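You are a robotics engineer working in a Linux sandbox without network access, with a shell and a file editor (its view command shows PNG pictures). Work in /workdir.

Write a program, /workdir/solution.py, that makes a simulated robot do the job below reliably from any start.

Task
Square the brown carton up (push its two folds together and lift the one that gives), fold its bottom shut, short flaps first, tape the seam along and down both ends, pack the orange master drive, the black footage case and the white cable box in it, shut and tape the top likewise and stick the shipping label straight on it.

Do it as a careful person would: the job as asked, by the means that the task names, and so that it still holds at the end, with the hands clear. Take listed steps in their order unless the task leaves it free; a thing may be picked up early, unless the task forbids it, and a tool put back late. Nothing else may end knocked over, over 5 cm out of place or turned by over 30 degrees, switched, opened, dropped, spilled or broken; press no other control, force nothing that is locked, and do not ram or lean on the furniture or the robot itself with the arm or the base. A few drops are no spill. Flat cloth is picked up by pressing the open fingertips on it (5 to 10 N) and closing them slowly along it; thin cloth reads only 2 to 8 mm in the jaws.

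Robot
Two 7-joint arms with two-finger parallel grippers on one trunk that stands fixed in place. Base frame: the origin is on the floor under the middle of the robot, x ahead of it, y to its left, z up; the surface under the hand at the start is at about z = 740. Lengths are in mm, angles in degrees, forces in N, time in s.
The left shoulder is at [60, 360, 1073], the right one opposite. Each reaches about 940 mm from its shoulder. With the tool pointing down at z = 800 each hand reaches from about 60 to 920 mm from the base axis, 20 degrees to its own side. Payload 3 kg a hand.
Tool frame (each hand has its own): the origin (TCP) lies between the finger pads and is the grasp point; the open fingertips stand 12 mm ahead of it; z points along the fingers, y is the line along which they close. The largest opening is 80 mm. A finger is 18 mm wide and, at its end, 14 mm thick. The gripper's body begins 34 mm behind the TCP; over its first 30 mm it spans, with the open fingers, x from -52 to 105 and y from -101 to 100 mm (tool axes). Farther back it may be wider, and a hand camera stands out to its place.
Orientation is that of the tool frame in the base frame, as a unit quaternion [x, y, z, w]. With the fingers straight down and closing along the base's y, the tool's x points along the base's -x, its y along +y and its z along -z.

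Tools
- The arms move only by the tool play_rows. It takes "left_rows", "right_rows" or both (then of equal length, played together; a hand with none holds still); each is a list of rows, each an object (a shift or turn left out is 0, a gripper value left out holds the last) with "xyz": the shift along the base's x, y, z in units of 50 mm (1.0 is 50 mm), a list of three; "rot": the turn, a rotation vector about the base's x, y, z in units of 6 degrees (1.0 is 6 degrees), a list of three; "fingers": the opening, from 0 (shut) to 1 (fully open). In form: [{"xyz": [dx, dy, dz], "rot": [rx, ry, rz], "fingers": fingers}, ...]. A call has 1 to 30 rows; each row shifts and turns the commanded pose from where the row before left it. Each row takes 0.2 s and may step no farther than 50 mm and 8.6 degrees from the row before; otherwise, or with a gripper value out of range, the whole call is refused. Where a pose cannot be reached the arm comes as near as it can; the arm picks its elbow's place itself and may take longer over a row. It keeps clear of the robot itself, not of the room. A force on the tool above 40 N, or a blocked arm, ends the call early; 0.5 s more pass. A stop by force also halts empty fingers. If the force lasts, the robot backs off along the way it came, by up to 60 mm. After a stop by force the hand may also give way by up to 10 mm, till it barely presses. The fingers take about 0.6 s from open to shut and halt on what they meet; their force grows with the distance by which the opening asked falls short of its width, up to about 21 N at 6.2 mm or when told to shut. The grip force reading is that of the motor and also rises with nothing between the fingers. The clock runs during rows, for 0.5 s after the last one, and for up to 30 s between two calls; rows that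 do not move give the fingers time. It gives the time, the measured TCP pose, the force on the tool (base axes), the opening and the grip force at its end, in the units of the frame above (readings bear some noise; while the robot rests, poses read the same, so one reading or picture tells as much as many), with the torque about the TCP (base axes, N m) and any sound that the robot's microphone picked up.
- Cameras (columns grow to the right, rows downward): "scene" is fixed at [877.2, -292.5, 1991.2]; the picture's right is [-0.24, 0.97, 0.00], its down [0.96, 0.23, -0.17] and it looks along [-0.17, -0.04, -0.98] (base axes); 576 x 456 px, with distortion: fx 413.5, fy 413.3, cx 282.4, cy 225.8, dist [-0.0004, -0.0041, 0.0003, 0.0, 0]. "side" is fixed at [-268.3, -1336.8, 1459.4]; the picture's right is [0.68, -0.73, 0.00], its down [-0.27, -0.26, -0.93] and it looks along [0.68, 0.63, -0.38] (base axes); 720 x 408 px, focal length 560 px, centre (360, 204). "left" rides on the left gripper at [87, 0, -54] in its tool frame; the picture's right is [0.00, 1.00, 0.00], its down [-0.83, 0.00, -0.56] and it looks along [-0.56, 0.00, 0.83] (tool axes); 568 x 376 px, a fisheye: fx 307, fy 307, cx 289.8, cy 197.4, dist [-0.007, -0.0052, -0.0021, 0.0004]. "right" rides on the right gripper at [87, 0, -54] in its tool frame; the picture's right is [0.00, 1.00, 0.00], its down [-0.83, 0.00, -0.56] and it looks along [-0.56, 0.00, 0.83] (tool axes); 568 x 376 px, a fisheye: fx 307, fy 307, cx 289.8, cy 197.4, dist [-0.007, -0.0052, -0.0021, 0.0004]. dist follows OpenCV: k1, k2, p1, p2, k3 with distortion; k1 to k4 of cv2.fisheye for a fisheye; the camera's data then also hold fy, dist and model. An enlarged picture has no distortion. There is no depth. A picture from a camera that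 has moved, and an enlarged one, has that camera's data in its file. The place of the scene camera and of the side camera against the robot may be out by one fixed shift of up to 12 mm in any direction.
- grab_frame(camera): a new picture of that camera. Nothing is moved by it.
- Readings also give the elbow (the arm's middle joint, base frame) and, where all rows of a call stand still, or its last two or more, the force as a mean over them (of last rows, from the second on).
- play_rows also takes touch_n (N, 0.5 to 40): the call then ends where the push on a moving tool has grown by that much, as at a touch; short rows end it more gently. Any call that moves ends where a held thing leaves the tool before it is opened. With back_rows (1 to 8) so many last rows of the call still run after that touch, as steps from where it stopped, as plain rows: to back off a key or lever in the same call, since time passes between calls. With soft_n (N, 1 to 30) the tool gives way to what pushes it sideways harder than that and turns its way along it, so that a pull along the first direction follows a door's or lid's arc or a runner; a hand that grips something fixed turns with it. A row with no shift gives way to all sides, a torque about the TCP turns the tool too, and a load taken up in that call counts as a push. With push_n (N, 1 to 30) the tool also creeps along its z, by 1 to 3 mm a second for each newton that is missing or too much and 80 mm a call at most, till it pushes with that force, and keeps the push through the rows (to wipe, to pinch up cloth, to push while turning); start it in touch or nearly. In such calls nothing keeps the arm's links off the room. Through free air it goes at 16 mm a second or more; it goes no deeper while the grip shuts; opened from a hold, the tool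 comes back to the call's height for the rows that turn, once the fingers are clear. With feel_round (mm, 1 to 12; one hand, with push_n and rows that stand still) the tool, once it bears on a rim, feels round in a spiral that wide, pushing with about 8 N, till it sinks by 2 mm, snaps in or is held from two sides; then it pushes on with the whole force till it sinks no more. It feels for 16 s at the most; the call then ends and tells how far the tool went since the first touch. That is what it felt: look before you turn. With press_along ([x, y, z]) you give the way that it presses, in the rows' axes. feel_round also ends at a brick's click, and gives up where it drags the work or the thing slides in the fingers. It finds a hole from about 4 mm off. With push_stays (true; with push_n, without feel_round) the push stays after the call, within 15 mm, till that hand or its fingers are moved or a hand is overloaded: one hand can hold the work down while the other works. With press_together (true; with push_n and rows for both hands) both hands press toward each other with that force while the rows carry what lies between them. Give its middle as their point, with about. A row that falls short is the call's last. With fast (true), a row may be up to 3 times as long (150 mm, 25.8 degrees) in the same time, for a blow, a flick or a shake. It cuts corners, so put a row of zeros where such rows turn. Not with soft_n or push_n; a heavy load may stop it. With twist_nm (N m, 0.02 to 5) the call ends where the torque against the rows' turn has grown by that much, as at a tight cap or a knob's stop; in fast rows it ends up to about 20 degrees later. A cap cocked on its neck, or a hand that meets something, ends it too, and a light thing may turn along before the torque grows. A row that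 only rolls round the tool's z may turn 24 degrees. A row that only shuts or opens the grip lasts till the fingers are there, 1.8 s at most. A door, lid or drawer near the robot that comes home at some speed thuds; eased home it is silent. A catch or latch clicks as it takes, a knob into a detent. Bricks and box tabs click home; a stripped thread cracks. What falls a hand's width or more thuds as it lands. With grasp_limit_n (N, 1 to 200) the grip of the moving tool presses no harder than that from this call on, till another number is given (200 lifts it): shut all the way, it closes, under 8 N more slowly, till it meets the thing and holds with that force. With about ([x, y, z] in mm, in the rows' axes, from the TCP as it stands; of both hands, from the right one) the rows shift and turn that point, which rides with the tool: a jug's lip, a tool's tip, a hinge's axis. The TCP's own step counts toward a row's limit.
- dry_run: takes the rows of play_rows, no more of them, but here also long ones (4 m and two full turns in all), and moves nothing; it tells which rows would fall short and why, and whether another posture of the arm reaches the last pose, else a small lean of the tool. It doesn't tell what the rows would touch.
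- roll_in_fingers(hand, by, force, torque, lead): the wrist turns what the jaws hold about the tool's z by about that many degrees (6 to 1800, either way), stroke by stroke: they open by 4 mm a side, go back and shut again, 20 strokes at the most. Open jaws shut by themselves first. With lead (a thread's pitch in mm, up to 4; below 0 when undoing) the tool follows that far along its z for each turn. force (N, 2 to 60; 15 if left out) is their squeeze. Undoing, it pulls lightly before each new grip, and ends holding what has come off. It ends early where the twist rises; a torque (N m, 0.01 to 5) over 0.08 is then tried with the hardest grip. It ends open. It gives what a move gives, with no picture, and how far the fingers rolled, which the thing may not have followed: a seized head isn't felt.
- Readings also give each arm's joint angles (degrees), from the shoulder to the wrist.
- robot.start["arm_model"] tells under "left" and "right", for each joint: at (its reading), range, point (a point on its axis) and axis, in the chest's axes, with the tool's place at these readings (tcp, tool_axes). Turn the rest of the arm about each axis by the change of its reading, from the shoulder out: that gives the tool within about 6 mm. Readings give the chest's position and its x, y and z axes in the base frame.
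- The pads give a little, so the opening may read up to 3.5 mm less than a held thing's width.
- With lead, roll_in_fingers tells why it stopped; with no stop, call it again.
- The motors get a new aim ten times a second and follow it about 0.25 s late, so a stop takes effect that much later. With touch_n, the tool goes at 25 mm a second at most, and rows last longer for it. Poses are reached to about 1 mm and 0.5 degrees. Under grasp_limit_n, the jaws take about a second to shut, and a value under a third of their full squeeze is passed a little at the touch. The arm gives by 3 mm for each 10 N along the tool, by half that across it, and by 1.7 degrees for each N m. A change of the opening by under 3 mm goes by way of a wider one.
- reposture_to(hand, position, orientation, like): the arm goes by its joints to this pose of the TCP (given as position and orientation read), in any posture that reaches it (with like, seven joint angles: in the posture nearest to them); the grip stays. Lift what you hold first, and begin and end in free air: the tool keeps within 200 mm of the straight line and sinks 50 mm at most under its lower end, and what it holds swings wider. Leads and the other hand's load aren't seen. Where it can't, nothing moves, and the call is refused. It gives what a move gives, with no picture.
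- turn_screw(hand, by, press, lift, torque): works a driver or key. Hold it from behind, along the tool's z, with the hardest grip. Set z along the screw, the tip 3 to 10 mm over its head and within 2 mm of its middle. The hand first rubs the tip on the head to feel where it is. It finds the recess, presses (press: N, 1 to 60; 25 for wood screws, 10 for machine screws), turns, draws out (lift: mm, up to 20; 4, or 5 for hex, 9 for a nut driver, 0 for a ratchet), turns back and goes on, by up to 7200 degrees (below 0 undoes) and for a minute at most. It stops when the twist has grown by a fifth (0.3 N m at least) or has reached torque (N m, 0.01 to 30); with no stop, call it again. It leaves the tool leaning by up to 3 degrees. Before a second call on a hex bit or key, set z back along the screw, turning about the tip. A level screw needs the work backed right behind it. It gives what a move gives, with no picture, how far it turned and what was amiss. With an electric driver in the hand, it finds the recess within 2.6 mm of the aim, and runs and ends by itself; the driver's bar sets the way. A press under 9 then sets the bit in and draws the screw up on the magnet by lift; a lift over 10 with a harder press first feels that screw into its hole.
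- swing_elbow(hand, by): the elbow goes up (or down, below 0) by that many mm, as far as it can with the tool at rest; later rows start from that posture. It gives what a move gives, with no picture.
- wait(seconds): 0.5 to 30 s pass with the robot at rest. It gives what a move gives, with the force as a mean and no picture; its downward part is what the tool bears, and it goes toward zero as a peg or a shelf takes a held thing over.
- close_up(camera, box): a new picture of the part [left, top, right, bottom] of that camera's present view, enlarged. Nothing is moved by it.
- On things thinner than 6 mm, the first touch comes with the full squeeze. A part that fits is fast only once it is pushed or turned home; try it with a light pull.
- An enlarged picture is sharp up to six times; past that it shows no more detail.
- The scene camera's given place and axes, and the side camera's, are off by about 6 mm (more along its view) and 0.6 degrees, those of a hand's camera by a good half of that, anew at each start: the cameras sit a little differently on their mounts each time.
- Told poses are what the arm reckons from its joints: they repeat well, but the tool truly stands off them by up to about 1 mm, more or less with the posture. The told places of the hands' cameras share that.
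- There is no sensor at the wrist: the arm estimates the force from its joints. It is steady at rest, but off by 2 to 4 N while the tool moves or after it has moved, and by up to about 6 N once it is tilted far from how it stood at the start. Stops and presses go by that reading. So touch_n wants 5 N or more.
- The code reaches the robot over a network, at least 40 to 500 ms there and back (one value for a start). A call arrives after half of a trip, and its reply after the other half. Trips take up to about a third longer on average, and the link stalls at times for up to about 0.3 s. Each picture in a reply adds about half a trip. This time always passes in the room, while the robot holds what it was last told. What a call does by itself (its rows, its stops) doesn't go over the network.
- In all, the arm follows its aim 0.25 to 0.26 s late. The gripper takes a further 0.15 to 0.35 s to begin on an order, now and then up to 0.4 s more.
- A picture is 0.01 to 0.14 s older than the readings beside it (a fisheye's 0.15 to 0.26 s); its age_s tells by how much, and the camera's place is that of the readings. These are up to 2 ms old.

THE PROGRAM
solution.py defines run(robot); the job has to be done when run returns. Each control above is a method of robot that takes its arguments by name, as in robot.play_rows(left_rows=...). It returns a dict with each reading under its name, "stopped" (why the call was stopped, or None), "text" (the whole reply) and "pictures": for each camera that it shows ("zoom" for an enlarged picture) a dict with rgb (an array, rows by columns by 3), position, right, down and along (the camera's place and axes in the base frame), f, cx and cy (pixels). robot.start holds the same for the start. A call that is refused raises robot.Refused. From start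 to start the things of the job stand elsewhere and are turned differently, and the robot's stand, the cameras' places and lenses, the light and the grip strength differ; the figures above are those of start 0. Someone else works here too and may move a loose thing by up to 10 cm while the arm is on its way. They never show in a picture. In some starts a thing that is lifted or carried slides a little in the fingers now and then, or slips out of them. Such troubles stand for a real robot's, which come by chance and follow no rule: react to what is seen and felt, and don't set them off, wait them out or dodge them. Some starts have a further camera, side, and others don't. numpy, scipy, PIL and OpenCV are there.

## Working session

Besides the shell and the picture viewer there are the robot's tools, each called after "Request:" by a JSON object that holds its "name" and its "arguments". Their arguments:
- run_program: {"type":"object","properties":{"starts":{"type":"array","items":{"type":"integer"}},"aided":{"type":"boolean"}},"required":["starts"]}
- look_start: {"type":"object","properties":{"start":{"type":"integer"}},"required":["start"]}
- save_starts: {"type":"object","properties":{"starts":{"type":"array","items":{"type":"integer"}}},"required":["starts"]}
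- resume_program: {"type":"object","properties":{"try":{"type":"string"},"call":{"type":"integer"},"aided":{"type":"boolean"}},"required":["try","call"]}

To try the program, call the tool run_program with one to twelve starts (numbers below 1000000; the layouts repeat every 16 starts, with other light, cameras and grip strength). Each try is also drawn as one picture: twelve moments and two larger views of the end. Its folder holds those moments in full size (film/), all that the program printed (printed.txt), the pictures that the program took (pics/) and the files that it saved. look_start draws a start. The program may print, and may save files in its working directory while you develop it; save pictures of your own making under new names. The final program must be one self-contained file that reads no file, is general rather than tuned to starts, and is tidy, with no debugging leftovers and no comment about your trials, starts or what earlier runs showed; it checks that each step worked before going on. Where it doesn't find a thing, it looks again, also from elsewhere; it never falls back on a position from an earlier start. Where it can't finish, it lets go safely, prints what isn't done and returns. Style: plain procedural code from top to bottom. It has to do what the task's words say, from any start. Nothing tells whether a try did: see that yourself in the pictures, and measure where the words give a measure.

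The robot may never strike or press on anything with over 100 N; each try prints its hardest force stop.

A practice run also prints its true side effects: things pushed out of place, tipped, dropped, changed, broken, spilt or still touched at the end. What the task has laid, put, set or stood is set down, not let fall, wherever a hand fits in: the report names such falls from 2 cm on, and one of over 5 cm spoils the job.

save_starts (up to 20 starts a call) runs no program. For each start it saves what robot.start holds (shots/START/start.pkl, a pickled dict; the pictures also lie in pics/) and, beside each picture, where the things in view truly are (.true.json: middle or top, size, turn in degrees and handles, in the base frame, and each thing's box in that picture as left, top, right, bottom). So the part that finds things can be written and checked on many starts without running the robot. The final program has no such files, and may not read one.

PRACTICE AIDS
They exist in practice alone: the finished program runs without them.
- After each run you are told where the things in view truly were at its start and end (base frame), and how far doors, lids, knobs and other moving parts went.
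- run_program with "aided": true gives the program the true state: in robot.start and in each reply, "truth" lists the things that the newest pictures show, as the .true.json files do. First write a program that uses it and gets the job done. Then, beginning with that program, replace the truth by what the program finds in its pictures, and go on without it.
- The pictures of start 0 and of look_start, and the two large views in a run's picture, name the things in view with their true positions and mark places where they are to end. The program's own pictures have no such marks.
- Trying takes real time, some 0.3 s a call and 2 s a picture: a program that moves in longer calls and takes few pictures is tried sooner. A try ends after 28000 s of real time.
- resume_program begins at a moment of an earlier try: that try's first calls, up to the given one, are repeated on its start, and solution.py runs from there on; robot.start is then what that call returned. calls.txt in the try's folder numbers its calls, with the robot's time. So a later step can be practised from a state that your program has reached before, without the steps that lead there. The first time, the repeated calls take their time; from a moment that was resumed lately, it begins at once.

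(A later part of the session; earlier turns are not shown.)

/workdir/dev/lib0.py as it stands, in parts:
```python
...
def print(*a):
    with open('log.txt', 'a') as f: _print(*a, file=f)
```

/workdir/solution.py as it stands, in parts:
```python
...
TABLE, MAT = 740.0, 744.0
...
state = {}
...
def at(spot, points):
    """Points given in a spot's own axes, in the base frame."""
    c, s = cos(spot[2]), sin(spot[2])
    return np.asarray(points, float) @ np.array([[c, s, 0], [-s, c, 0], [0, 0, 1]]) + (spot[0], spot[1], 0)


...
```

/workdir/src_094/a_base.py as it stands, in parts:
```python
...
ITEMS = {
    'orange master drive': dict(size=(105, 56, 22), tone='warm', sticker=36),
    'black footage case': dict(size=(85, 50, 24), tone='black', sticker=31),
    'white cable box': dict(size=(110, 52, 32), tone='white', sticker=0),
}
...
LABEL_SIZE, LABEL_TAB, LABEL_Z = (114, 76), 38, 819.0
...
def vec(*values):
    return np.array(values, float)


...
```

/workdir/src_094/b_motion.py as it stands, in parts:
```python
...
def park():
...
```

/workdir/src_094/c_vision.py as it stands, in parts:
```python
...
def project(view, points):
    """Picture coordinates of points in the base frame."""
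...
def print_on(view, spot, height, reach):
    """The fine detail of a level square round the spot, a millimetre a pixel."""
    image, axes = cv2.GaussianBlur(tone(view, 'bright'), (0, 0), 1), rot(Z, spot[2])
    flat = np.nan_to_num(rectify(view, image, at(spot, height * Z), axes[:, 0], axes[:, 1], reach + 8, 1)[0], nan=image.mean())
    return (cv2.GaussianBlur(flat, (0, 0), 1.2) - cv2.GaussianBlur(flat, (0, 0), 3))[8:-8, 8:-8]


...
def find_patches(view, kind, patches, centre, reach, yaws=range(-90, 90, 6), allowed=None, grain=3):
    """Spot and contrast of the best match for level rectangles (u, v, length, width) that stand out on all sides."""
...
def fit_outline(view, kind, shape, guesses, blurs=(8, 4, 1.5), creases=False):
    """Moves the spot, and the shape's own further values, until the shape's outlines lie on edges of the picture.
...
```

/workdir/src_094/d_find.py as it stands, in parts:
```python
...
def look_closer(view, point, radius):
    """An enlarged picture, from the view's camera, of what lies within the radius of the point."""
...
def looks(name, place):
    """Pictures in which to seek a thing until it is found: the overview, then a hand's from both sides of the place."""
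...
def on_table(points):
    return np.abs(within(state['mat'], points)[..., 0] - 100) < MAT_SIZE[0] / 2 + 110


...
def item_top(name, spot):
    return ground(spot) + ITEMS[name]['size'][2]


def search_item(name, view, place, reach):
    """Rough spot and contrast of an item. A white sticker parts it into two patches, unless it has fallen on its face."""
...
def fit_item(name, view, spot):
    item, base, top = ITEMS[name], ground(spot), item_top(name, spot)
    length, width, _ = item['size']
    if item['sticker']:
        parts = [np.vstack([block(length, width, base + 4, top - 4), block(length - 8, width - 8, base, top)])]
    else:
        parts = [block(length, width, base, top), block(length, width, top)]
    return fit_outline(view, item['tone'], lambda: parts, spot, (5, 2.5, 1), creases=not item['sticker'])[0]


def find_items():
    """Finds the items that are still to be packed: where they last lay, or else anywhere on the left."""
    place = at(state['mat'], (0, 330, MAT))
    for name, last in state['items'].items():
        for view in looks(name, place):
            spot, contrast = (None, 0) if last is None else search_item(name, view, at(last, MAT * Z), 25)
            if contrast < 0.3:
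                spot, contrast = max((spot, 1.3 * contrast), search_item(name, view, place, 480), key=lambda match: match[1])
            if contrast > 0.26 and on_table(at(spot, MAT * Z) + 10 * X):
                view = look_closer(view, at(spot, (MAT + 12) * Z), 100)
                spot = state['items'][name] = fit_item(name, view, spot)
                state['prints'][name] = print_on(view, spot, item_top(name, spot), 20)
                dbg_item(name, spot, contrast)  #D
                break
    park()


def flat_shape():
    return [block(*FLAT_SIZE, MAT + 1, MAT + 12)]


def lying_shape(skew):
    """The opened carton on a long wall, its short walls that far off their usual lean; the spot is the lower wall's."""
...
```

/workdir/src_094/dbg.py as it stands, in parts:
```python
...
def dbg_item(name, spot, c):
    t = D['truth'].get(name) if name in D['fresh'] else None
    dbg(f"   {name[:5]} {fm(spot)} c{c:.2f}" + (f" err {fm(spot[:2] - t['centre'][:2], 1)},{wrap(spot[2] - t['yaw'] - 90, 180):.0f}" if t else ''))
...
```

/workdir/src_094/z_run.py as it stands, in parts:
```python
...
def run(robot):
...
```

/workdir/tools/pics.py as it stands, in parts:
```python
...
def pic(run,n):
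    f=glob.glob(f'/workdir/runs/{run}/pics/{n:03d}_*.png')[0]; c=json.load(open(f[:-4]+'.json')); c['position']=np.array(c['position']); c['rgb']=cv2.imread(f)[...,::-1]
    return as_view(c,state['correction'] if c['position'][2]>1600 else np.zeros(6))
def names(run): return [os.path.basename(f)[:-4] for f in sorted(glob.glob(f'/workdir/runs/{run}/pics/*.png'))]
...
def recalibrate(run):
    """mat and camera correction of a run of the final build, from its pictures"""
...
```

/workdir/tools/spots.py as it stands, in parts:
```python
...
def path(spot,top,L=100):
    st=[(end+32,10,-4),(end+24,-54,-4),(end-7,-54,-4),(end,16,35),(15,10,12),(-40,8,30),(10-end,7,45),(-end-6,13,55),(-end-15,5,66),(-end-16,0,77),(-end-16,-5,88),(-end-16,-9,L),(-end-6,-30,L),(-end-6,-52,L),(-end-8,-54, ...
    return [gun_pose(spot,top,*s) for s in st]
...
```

```bash
cd /workdir && sed -n 1,60p src/g_pack.py; sed -n 140,200p src/g_pack.py; sed -n 105,125p src/e_carton.py; cat tools/itemfit.py; ls runs/094_start243*/; ls runs/094_start243*/pics | head -30; grep -n "def overview\|state\['overview'\]\|overview=" src/*.py
```

```text
# ---------------------------------------------------------------- packing

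def holding(spot, top):
    """The left hand's pose on an item whose top is at that height. Its lean keeps the wrist above the carton's flaps."""
    return pose_at(spot, (10, 0, top - 1), rot(Y, 6) @ DOWN)


def item_grasp(name, spot, blocks):
    """The room that the better of the two grasps across an item's width leaves the hand, and that grasp."""
    _, width, height = ITEMS[name]['size']
    poses = [holding((*spot[:2], yaw), ground(spot) + height)
             for yaw in wrap(spot[2] + 60, 180) - 60 + np.array([0, 180, -180]) if -165 < yaw < 65]
    return max(((min(clearance(hand_points(pose, width + 18), blocks), 15), pose) for pose in poses), key=lambda way: way[0])


def check_item(name):
    """Raises unless the left hand's camera shows the item at its spot."""
    spot = state['items'][name]
    match = likeness(name, look('left'), spot, item_top(name, spot), 10)
    dbg(f'   hand sees {match:.2f}')  #D
    if match < 0.56:
        doubt(name, spot)


def hover(name, pose, width):
    """Takes the left hand to just above the pose, and checks that the item is still there."""
    move(gate('left'), step=49, grip=width)
    swing_to('left', moved(pose, 260 * Z))
    go('left', moved(pose, 65 * Z), moved(pose, 60 * Z))
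    check_item(name)


def overhead(pose):
    """The upright hand above the pose, high enough to carry an item over the flaps."""
    return vec(*pose[0][:2], CARRY_Z), pose[1] @ rot(Y, -4)


def carry_item(name, start, *way):
    """Picks an item up, takes it along the way and sets it down by feel at the way's end."""
    _, width, height = ITEMS[name]['size']
    hover(name, start, width + 18)
    go('left', start, step=5, touch_n=14)
    grasp('left', name, width, width + 12)
    state['lifted'].add(name)
    go('left', overhead(start), way[0], step=30, turn=6)
    note('over', 'l', q=True)  #D
    call('swing_elbow', hand='left', by=150)
    note('swung', 'l', q=True)  #D
    check_unmoved('carton')
    go('left', *way[1:-1], moved(way[-1], 14 * Z), step=9)
    note('low', 'l', q=True)  #D
    touch('left', (TABLE + height - 3 - measured('left')[0][2]) * Z)
    note('down', 'l')  #D
    fingers(width + 12, 'left')
    del state['held']['left']
    shift('left', 30 * Z, step=8)
    go('left', *way[-2::-1], step=15)




def is_packed(name):
    """Looks into the carton: the orange item shows by its colour, the others as more grey and less orange than before."""
    go('left', way_in(name)[0], step=49, may_stop=True)
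    floor = [(x, y, MAT + 30) for x in range(-118, 119, 2) for y in range(-84, 85, 2)]
    colours = sample(look('left'), 'saturated', at(state['carton'], floor))
    colours -= np.median(colours)
    orange, grey = 4 * np.sum(colours > 0.33), 4 * np.sum(colours < -0.17)
    dbg('   inside', orange, grey - orange - state['greyness'])  #D
    packed = orange > 1200 if ITEMS[name]['tone'] == 'warm' else grey - orange > state['greyness'] + 2000
    if packed:
        state['greyness'] = grey - orange
        del state['items'][name]
    return packed


def pack_item(name):
    """Stacks an item in the middle of the carton, where the short flaps swing clear of it."""
    target = packing_spot()
    if 'carry' in state['begun']:
        find_carton(standing_shape(ON_BOTTOM))
        move(gate('left'), {'left': moved(way_in(name)[0], 60 * Z)}, step=49, may_stop=True)
        if is_packed(name):
            return
    for _ in range(7):
        find_carton(standing_shape(ON_BOTTOM))
        find_label()
        find_items()
        spot = lengthwise()
        arrived = near(spot, target, 10, 8)
        route = [carton_block(step) for step in np.linspace(spot, target, 1 if arrived else 4)]
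        free, pose = item_grasp(name, state['items'][name], obstacles(name) + route[-1:])
        in_the_way = ([] if arrived else items_on(route)) + ([] if free > 4 else [name])
        if in_the_way:
            move_item_aside(in_the_way[0], route, route[:1])
        elif not arrived:
            slide_carton(ON_BOTTOM, target)
        else:
            state['begun'].add('carry')
            carry_item(name, pose, *way_in(name))
            return require(is_packed(name), f'the {name} does not show in the carton')
    raise Unfinished(f'there is no room to grasp the {name}')
    shift('right', 120 * Z)
    state['carton'] = vec(*at(spot, (0, HALF_SHORT + slide, 0))[:2], state['carton'][2])


def square_up():
    for _ in range(6):
        find_label()
        find_gun()
        find_items()
        find_flat_carton()
        route = flat_route()
        fold = (*at(route[-1], (-FLAT_SIZE[0] / 2 - 14, -25, 0))[:2], route[-1][2])
        needed = [(spot, *FLAT_SIZE, MAT + 13) for spot in route[1:]] + [(fold, 26, 30, MAT + 13)]
        if items_on(needed):
            move_item_aside(items_on(needed)[0], needed, [(route[0], *FLAT_SIZE, MAT + 13)])
        elif len(route) > 1:
            drag_flat_carton(route)
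        else:
            open_carton()
            find_carton(lying_shape)
            return require(state['skew'] > -20, 'the carton fell flat again')
"""itemfit.py K runs...: refits the first close-up of an item, error against the truth"""
import sys; args=sys.argv[1:]
exec(open('/workdir/tools/pics.py').read())
def dbg_fit(v,s,x,c): D['c']=c
k=int(args[0]); name=list(ITEMS)[k]; E=[]
for run in args[1:]:
    log=open(f'/workdir/runs/{run}/log.txt').read(); m=re.search(rf'   {name[:5]} (\S+) c\S+ err (\S+)',log)
    if not m or '== 0' not in log: continue
    load_state(run,2); est,err=(vec(*map(float,g.split(','))) for g in m.groups()); true=est-err
    for n in [int(x[:3]) for x in names(run) if 'zoom' in x][6:16]:
        v=pic(run,n)
        if np.linalg.norm(project(v,at(true,756*Z))-vec(*v['rgb'].shape[1::-1])/2)<45: break
    else: continue
    e=fit_item(name,v,true+(3,-3,5))-true; E.append(np.hypot(*e[:2]))
    if E[-1]>2.5 or abs(e[2])>3 or D['c']<.3*(k==1): print(run[-3:],fm(e,1),f"c{D['c']:.2f}",'was',fm(err,1),end=' | ')
print(len(E),'mean',np.mean(E))
calls.txt
film
film.png
pics
printed.txt
solution.py
000_left.json
000_left.png
000_right.json
000_right.png
000_scene.json
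000_scene.png
000_side.json
000_side.png
005_scene.json
005_scene.png
009_zoom.json
009_zoom.png
012_zoom.json
012_zoom.png
014_zoom.json
014_zoom.png
017_zoom.json
017_zoom.png
019_zoom.json
019_zoom.png
021_zoom.json
021_zoom.png
025_scene.json
025_scene.png
026_zoom.json
026_zoom.png
027_zoom.json
027_zoom.png
028_zoom.json
028_zoom.png
src/b_motion.py:150:    if hand == state['overview']:
src/d_find.py:6:    calibrated = camera == state['overview'] and (camera == 'scene' or is_parked(camera))
src/d_find.py:12:    camera = camera or state['overview']
src/d_find.py:76:    hand, middle = ('right', state['mat'][1]) if state['overview'] == 'scene' else ('left', -130)
src/z_run.py:6:    state['overview'] = 'scene' if state['robot'].start['pictures']['scene']['along'][2] < -sin(55) else 'right'
```

```bash
cd /workdir && python3 - <<'E'
p='src/d_find.py'; s=open(p).read()
s=s.replace("""    return fit_outline(view, item['tone'], lambda: parts, spot, (5, 2.5, 1), creases=not item['sticker'])[0]
""","""    return fit_outline(view, item['tone'], lambda: parts, spot, (5, 2.5, 1), creases=not item['sticker'])
""")
old=s[s.index("def find_items():"):s.index("def flat_shape():")]
new='''def find_items():
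    """Finds the items that are still to be packed: where they last lay, or else anywhere on the left."""
    place, found = at(state['mat'], (0, 330, MAT)), []
    for name, last in state['items'].items():
        for view in looks(name, place):
            spot, contrast = (None, 0) if last is None else search_item(name, view, at(last, MAT * Z), 25)
            if contrast < 0.3:
                spot, contrast = max((spot, 1.3 * contrast), search_item(name, view, place, 480), key=lambda match: match[1])
            if contrast > 0.26 and on_table(at(spot, MAT * Z) + 10 * X):
                view = look_closer(view, at(spot, (MAT + 12) * Z), 100)
                spot, contrast = fit_item(name, view, spot)
                taken = any(np.linalg.norm(spot[:2] - other[:2]) < 45 for other in found)
                dbg_item(name, spot, contrast)  #D
                if contrast > (0.25 if taken else 0.12):
                    state['items'][name] = spot
                    state['prints'][name] = print_on(view, spot, item_top(name, spot), 20)
                    found.append(spot)
                    break
    park()


'''
s=s.replace(old,new); open(p,'w').write(s)
E
./mk.sh final && python3 tools/unused.py; awk 'length>130' solution.py; grep -n "truth\|dbg" solution.py; diff solution.py dev/final_094.py; cat tools/pics.py; sed -n 20,40p runs/094_start243*/calls.txt | cut -c1-150; grep -n "def park" -A16 src/b_motion.py; grep -n "def likeness" -B8 -A14 src/c_vision.py
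```

```text
undefined set()
693c693
<     return fit_outline(view, item['tone'], lambda: parts, spot, (5, 2.5, 1), creases=not item['sticker'])
---
>     return fit_outline(view, item['tone'], lambda: parts, spot, (5, 2.5, 1), creases=not item['sticker'])[0]
698c698
<     place, found = at(state['mat'], (0, 330, MAT)), []
---
>     place = at(state['mat'], (0, 330, MAT))
706,712c706,708
<                 spot, contrast = fit_item(name, view, spot)
<                 taken = any(np.linalg.norm(spot[:2] - other[:2]) < 45 for other in found)
<                 if contrast > (0.25 if taken else 0.12):
<                     state['items'][name] = spot
<                     state['prints'][name] = print_on(view, spot, item_top(name, spot), 20)
<                     found.append(spot)
<                     break
---
>                 spot = state['items'][name] = fit_item(name, view, spot)
>                 state['prints'][name] = print_on(view, spot, item_top(name, spot), 20)
>                 break
"""loads a run's pictures as views of the solution"""
import json,glob,os,pickle,sys
os.makedirs('/tmp/mock',exist_ok=True); os.chdir('/tmp/mock')
exec(open('/workdir/solution.py').read())
def load_state(run,n=None):
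    f=sorted(glob.glob(f'/workdir/runs/{run}/state*.pkl'),key=os.path.getmtime)[-1] if n is None else f'/workdir/runs/{run}/state{n}.pkl'
    state.update(pickle.load(open(f,'rb'))[0])
def pic(run,n):
    f=glob.glob(f'/workdir/runs/{run}/pics/{n:03d}_*.png')[0]; c=json.load(open(f[:-4]+'.json')); c['position']=np.array(c['position']); c['rgb']=cv2.imread(f)[...,::-1]
    return as_view(c,state['correction'] if c['position'][2]>1600 else np.zeros(6))
def names(run): return [os.path.basename(f)[:-4] for f in sorted(glob.glob(f'/workdir/runs/{run}/pics/*.png'))]
def by_call(run,n):
    """the newest picture taken up to call n"""
    k=sum(l.split()[-1] in('grab_frame','close_up') for l in open(f'/workdir/runs/{run}/calls.txt').readlines()[n:])
    return pic(run,int([x for x in names(run) if not x.startswith('000')][-k-1][:3]))
def recalibrate(run):
    """mat and camera correction of a run of the final build, from its pictures"""
    state['correction']=np.zeros(6); ns=[int(n[:3]) for n in names(run) if not n.startswith('000')]
    def mat(v):
        s=find_patches(v,'green',[(0,0,*MAT_SIZE)],vec(600,-200,MAT),400,range(-12,13,2),grain=8)[0]; state['mat']=fit_outline(v,'green',lambda:[block(*MAT_SIZE,MAT)],s,(8,4))[0]
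    mat(pic(run,ns[0])); R=rot(X,80)@rot(Z,-90)@DOWN; S=[]
    for n,(x,y,z) in zip(ns[1:],((500,-120,1050),(680,-120,900),(680,120,1050),(500,120,880),(590,0,860),(590,0,1080))):
        v=pic(run,n); p=vec(x,state['mat'][1]+y,z); px=find_fingers(v,p,R)
        if px is not None: S.append((v,p+R@FINGER_FACE,px))
    state['correction']=camera_correction(S); mat(pic(run,ns[7])); return len(S)
20 37.4 s grab_frame
21 38.1 s close_up
22 39.1 s close_up
23 42.1 s close_up
24 44.5 s close_up
25 46.2 s close_up
26 47.2 s close_up
27 54.1 s play_rows
28 55.1 s play_rows
29 55.3 s grab_frame
30 56.7 s play_rows
31 59.8 s play_rows
32 62.8 s play_rows
33 67.5 s play_rows
34 69.2 s play_rows
35 75.6 s play_rows
36 77.8 s reposture_to
37 79.5 s reposture_to
38 79.7 s grab_frame
39 80.0 s close_up
40 80.9 s close_up
148:def parking(hand):
149-    """The pose and posture between steps: out of sight, or high above the work if the hand's camera gives the overview."""
150-    if hand == state['overview']:
151-        return (vec(470, -110, 1430), rot(Y, 8) @ DOWN), (28, 11, 0, 47, 5, 130, 32)
152-    return (vec(150, SIDE[hand] * 740, 1120), rot(Z, SIDE[hand] * 75) @ DOWN), (-74, -30, 0, 140, 0, 70, 0)
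153-
154-
155-def is_parked(hand):
156-    return np.linalg.norm(state['aim'][hand][0] - parking(hand)[0][0]) < 10
157-
158-
159:def park():
160-    hands = [hand for hand in SIDE if not is_parked(hand)]
161-    for hand, pose in gate(*hands).items():
162-        if posture(hand)[6] < -120:
163-            swing_to(hand, pose)
164-    if hands:
165-        move(gate(*hands), {hand: parking(hand)[0] for hand in hands}, step=49, may_stop=True)
166-    for hand in hands:
167-        reposture(hand, *parking(hand))
168-
169-
170-def grasp(hand, name, width, release):
171-    """Shuts the fingers on a thing of that width, and notes where it lies and how wide to open them again."""
172-    fingers(0, hand, grasp_limit_n=200)
173-    note('grasp', hand[0])  #D
174-    state['held'][hand] = dict(pose=state['aim'][hand], posture=posture(hand), width=width, release=release)
175-    require(abs(opening(hand) - width + 1) < 5, f'the {name} is not in the hand')
54-
55-def print_on(view, spot, height, reach):
56-    """The fine detail of a level square round the spot, a millimetre a pixel."""
57-    image, axes = cv2.GaussianBlur(tone(view, 'bright'), (0, 0), 1), rot(Z, spot[2])
58-    flat = np.nan_to_num(rectify(view, image, at(spot, height * Z), axes[:, 0], axes[:, 1], reach + 8, 1)[0], nan=image.mean())
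59-    return (cv2.GaussianBlur(flat, (0, 0), 1.2) - cv2.GaussianBlur(flat, (0, 0), 3))[8:-8, 8:-8]
60-
61-
62:def likeness(name, view, spot, height, slack):
63-    """How well the print seen on a thing earlier matches the picture, at most slack mm from the spot."""
64-    pattern = state['prints'][name]
65-    shown = print_on(view, spot, height, len(pattern) // 2 + slack)
66-    return max(cv2.matchTemplate(cv2.resize(shown, None, fx=scale, fy=scale), pattern, cv2.TM_CCOEFF_NORMED).max()
67-               for scale in (0.92, 0.96, 1, 1.04, 1.08))
68-
69-
70-def find_patches(view, kind, patches, centre, reach, yaws=range(-90, 90, 6), allowed=None, grain=3):
71-    """Spot and contrast of the best match for level rectangles (u, v, length, width) that stand out on all sides."""
72-    image = tone(view, kind)
73-    margin = np.abs(patches).max() + 5 * grain
74-    best = (None, -np.inf)
75-    for yaw in yaws:
76-        flat, points = rectify(view, image, centre, rot(Z, yaw) @ X, rot(Z, yaw) @ Y, reach + margin, grain)
```

View /workdir/runs/094_start243/pics/025_scene.png

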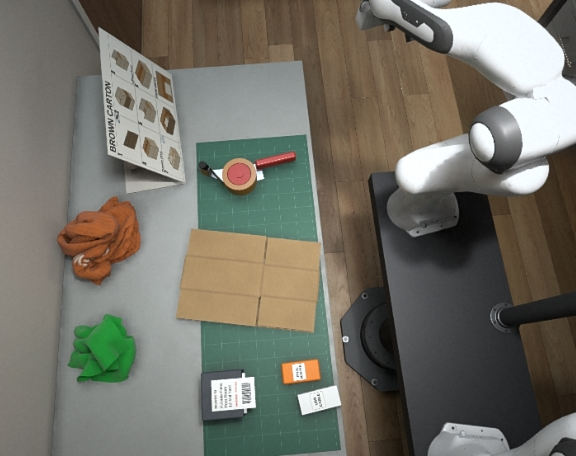

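```bash
cd /workdir && cat > tools/accept.py <<'E'
import sys; run=os.path.basename(sys.argv[1]) if 0 else sys.argv[1].split('/')[-1]
exec(open('/workdir/tools/pics.py').read())
cv2.setNumThreads(1)
recalibrate(run)
ns=[x for x in names(run) if not x.startswith('000')]
scene=pic(run,int(ns[7][:3]))
state['label']=find_patches(scene,'bright',[(0,0,*LABEL_SIZE)],at(state['mat'],(90,310,LABEL_Z)),130,range(-40,41,5))[0]
state.update(seen={},lifted=set())
zooms=[pic(run,int(x[:3])) for x in ns[8:15] if 'zoom' in x]
out=[]
for name in ITEMS:
    spot,c=search_item(name,scene,at(state['mat'],(0,330,MAT)),480)
    v=min(zooms,key=lambda v:np.linalg.norm(project(v,at(spot,(MAT+12)*Z))-vec(*v['rgb'].shape[1::-1])/2)/v['f']*1000+ (50 if v['f']<1500 else 0))
    s,f=fit_item(name,v,spot)
    out.append(f"{name[:5]} {c:.2f}/{f:.2f} d{np.linalg.norm(s[:2]-spot[:2]):.0f}")
print(run[-3:],*out)
E
nproc; time (ls -d runs/094_start2* runs/08[89]_start2* runs/090_start2* 2>/dev/null | head -36 | OMP_NUM_THREADS=1 timeout 100 xargs -P $(nproc) -n1 python3 tools/accept.py 2>&1 | sort)
```

```text
2
    recalibrate(run)
    recalibrate(run)
    recalibrate(run)
    recalibrate(run)
    recalibrate(run)
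    recalibrate(run)
    recalibrate(run)
    recalibrate(run)
    recalibrate(run)
    recalibrate(run)
    recalibrate(run)
    recalibrate(run)
    recalibrate(run)
    recalibrate(run)
    recalibrate(run)
    recalibrate(run)
    recalibrate(run)
    recalibrate(run)
    recalibrate(run)
    recalibrate(run)
    recalibrate(run)
    recalibrate(run)
    recalibrate(run)
    recalibrate(run)
    recalibrate(run)
    recalibrate(run)
    recalibrate(run)
    recalibrate(run)
    recalibrate(run)
    recalibrate(run)
    recalibrate(run)
    recalibrate(run)
    recalibrate(run)
    recalibrate(run)
    recalibrate(run)
    recalibrate(run)
    ~~~~~~~~~~~^^^^^
    ~~~~~~~~~~~^^^^^
    ~~~~~~~~~~~^^^^^
    ~~~~~~~~~~~^^^^^
    ~~~~~~~~~~~^^^^^
    ~~~~~~~~~~~^^^^^
    ~~~~~~~~~~~^^^^^
    ~~~~~~~~~~~^^^^^
    ~~~~~~~~~~~^^^^^
    ~~~~~~~~~~~^^^^^
    ~~~~~~~~~~~^^^^^
    ~~~~~~~~~~~^^^^^
    ~~~~~~~~~~~^^^^^
    ~~~~~~~~~~~^^^^^
    ~~~~~~~~~~~^^^^^
    ~~~~~~~~~~~^^^^^
    ~~~~~~~~~~~^^^^^
    ~~~~~~~~~~~^^^^^
    ~~~~~~~~~~~^^^^^
    ~~~~~~~~~~~^^^^^
    ~~~~~~~~~~~^^^^^
    ~~~~~~~~~~~^^^^^
    ~~~~~~~~~~~^^^^^
    ~~~~~~~~~~~^^^^^
    ~~~~~~~~~~~^^^^^
    ~~~~~~~~~~~^^^^^
    ~~~~~~~~~~~^^^^^
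    ~~~~~~~~~~~^^^^^
    ~~~~~~~~~~~^^^^^
    ~~~~~~~~~~~^^^^^
    ~~~~~~~~~~~^^^^^
    ~~~~~~~~~~~^^^^^
    ~~~~~~~~~~~^^^^^
    ~~~~~~~~~~~^^^^^
    ~~~~~~~~~~~^^^^^
    ~~~~~~~~~~~^^^^^
  File "/workdir/tools/accept.py", line 4, in <module>
  File "/workdir/tools/accept.py", line 4, in <module>
  File "/workdir/tools/accept.py", line 4, in <module>
  File "/workdir/tools/accept.py", line 4, in <module>
  File "/workdir/tools/accept.py", line 4, in <module>
  File "/workdir/tools/accept.py", line 4, in <module>
  File "/workdir/tools/accept.py", line 4, in <module>
  File "/workdir/tools/accept.py", line 4, in <module>
  File "/workdir/tools/accept.py", line 4, in <module>
  File "/workdir/tools/accept.py", line 4, in <module>
  File "/workdir/tools/accept.py", line 4, in <module>
  File "/workdir/tools/accept.py", line 4, in <module>
  File "/workdir/tools/accept.py", line 4, in <module>
  File "/workdir/tools/accept.py", line 4, in <module>
  File "/workdir/tools/accept.py", line 4, in <module>
  File "/workdir/tools/accept.py", line 4, in <module>
  File "/workdir/tools/accept.py", line 4, in <module>
  File "/workdir/tools/accept.py", line 4, in <module>
  File "/workdir/tools/accept.py", line 4, in <module>
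  File "/workdir/tools/accept.py", line 4, in <module>
  File "/workdir/tools/accept.py", line 4, in <module>
  File "/workdir/tools/accept.py", line 4, in <module>
  File "/workdir/tools/accept.py", line 4, in <module>
  File "/workdir/tools/accept.py", line 4, in <module>
  File "/workdir/tools/accept.py", line 4, in <module>
  File "/workdir/tools/accept.py", line 4, in <module>
  File "/workdir/tools/accept.py", line 4, in <module>
  File "/workdir/tools/accept.py", line 4, in <module>
  File "/workdir/tools/accept.py", line 4, in <module>
  File "/workdir/tools/accept.py", line 4, in <module>
  File "/workdir/tools/accept.py", line 4, in <module>
  File "/workdir/tools/accept.py", line 4, in <module>
  File "/workdir/tools/accept.py", line 4, in <module>
  File "/workdir/tools/accept.py", line 4, in <module>
  File "/workdir/tools/accept.py", line 4, in <module>
  File "/workdir/tools/accept.py", line 4, in <module>
  File "<string>", line 21, in recalibrate
  File "<string>", line 21, in recalibrate
  File "<string>", line 21, in recalibrate
  File "<string>", line 21, in recalibrate
  File "<string>", line 21, in recalibrate
  File "<string>", line 21, in recalibrate
  File "<string>", line 21, in recalibrate
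  File "<string>", line 21, in recalibrate
  File "<string>", line 21, in recalibrate
  File "<string>", line 21, in recalibrate
  File "<string>", line 21, in recalibrate
  File "<string>", line 21, in recalibrate
  File "<string>", line 21, in recalibrate
  File "<string>", line 21, in recalibrate
  File "<string>", line 21, in recalibrate
  File "<string>", line 21, in recalibrate
  File "<string>", line 21, in recalibrate
  File "<string>", line 21, in recalibrate
  File "<string>", line 21, in recalibrate
  File "<string>", line 21, in recalibrate
  File "<string>", line 21, in recalibrate
  File "<string>", line 21, in recalibrate
  File "<string>", line 21, in recalibrate
  File "<string>", line 21, in recalibrate
  File "<string>", line 21, in recalibrate
  File "<string>", line 21, in recalibrate
  File "<string>", line 21, in recalibrate
  File "<string>", line 21, in recalibrate
  File "<string>", line 21, in recalibrate
  File "<string>", line 21, in recalibrate
  File "<string>", line 21, in recalibrate
  File "<string>", line 21, in recalibrate
  File "<string>", line 21, in recalibrate
  File "<string>", line 21, in recalibrate
  File "<string>", line 21, in recalibrate
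  File "<string>", line 21, in recalibrate
IndexError: list index out of range
IndexError: list index out of range
IndexError: list index out of range
IndexError: list index out of range
IndexError: list index out of range
IndexError: list index out of range
IndexError: list index out of range
IndexError: list index out of range
IndexError: list index out of range
IndexError: list index out of range
IndexError: list index out of range
IndexError: list index out of range
IndexError: list index out of range
IndexError: list index out of range
IndexError: list index out of range
IndexError: list index out of range
IndexError: list index out of range
IndexError: list index out of range
IndexError: list index out of range
IndexError: list index out of range
IndexError: list index out of range
IndexError: list index out of range
IndexError: list index out of range
IndexError: list index out of range
IndexError: list index out of range
IndexError: list index out of range
IndexError: list index out of range
IndexError: list index out of range
IndexError: list index out of range
IndexError: list index out of range
IndexError: list index out of range
IndexError: list index out of range
IndexError: list index out of range
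IndexError: list index out of range
IndexError: list index out of range
IndexError: list index out of range
Traceback (most recent call last):
Traceback (most recent call last):
Traceback (most recent call last):
Traceback (most recent call last):
Traceback (most recent call last):
Traceback (most recent call last):
Traceback (most recent call last):
Traceback (most recent call last):
Traceback (most recent call last):
Traceback (most recent call last):
Traceback (most recent call last):
Traceback (most recent call last):
Traceback (most recent call last):
Traceback (most recent call last):
Traceback (most recent call last):
Traceback (most recent call last):
Traceback (most recent call last):
Traceback (most recent call last):
Traceback (most recent call last):
Traceback (most recent call last):
Traceback (most recent call last):
Traceback (most recent call last):
Traceback (most recent call last):
Traceback (most recent call last):
Traceback (most recent call last):
Traceback (most recent call last):
Traceback (most recent call last):
Traceback (most recent call last):
Traceback (most recent call last):
Traceback (most recent call last):
Traceback (most recent call last):
Traceback (most recent call last):
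Traceback (most recent call last):
Traceback (most recent call last):
Traceback (most recent call last):
Traceback (most recent call last):
real	0m11.465s
user	0m19.611s
sys	0m2.021s
```

```bash
cd /workdir && sed -i '1d' tools/accept.py && sed -i "1a run=sys.argv[1].split('/')[-1]" tools/accept.py && time (ls -d runs/094_start2* | OMP_NUM_THREADS=1 timeout 100 xargs -P 2 -n1 python3 tools/accept.py 2>&1 | sort -u | head -20)
```

```text
235 orang 0.79/0.47 d1 black 0.41/0.40 d2 white 0.96/0.43 d1
236 orang 0.80/0.47 d4 black 0.28/0.13 d6 white 0.57/0.40 d2
237 orang 0.93/0.49 d1 black 0.69/0.45 d4 white 0.85/0.40 d2
238 orang 1.06/0.48 d3 black 0.31/0.39 d1 white 0.60/0.36 d2
239 orang 1.04/0.48 d4 black 0.52/0.45 d2 white 0.55/0.35 d3
240 orang 0.94/0.48 d4 black 0.42/0.43 d4 white 0.63/0.43 d2
241 orang 0.66/0.49 d3 black 0.35/0.20 d2 white 0.48/0.37 d1
242 orang 0.92/0.48 d5 black 0.51/0.42 d5 white 0.45/0.30 d3
243 orang 0.83/0.49 d4 black 0.30/0.08 d5 white 0.84/0.42 d2
244 orang 0.76/0.49 d3 black 0.45/0.42 d1 white 0.53/0.35 d1
245 orang 0.78/0.47 d2 black 0.34/0.41 d2 white 0.67/0.37 d2
250 orang 1.09/0.48 d4 black 0.61/0.44 d1 white 0.79/0.38 d3
real	0m45.325s
user	1m15.719s
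sys	0m10.937s
```

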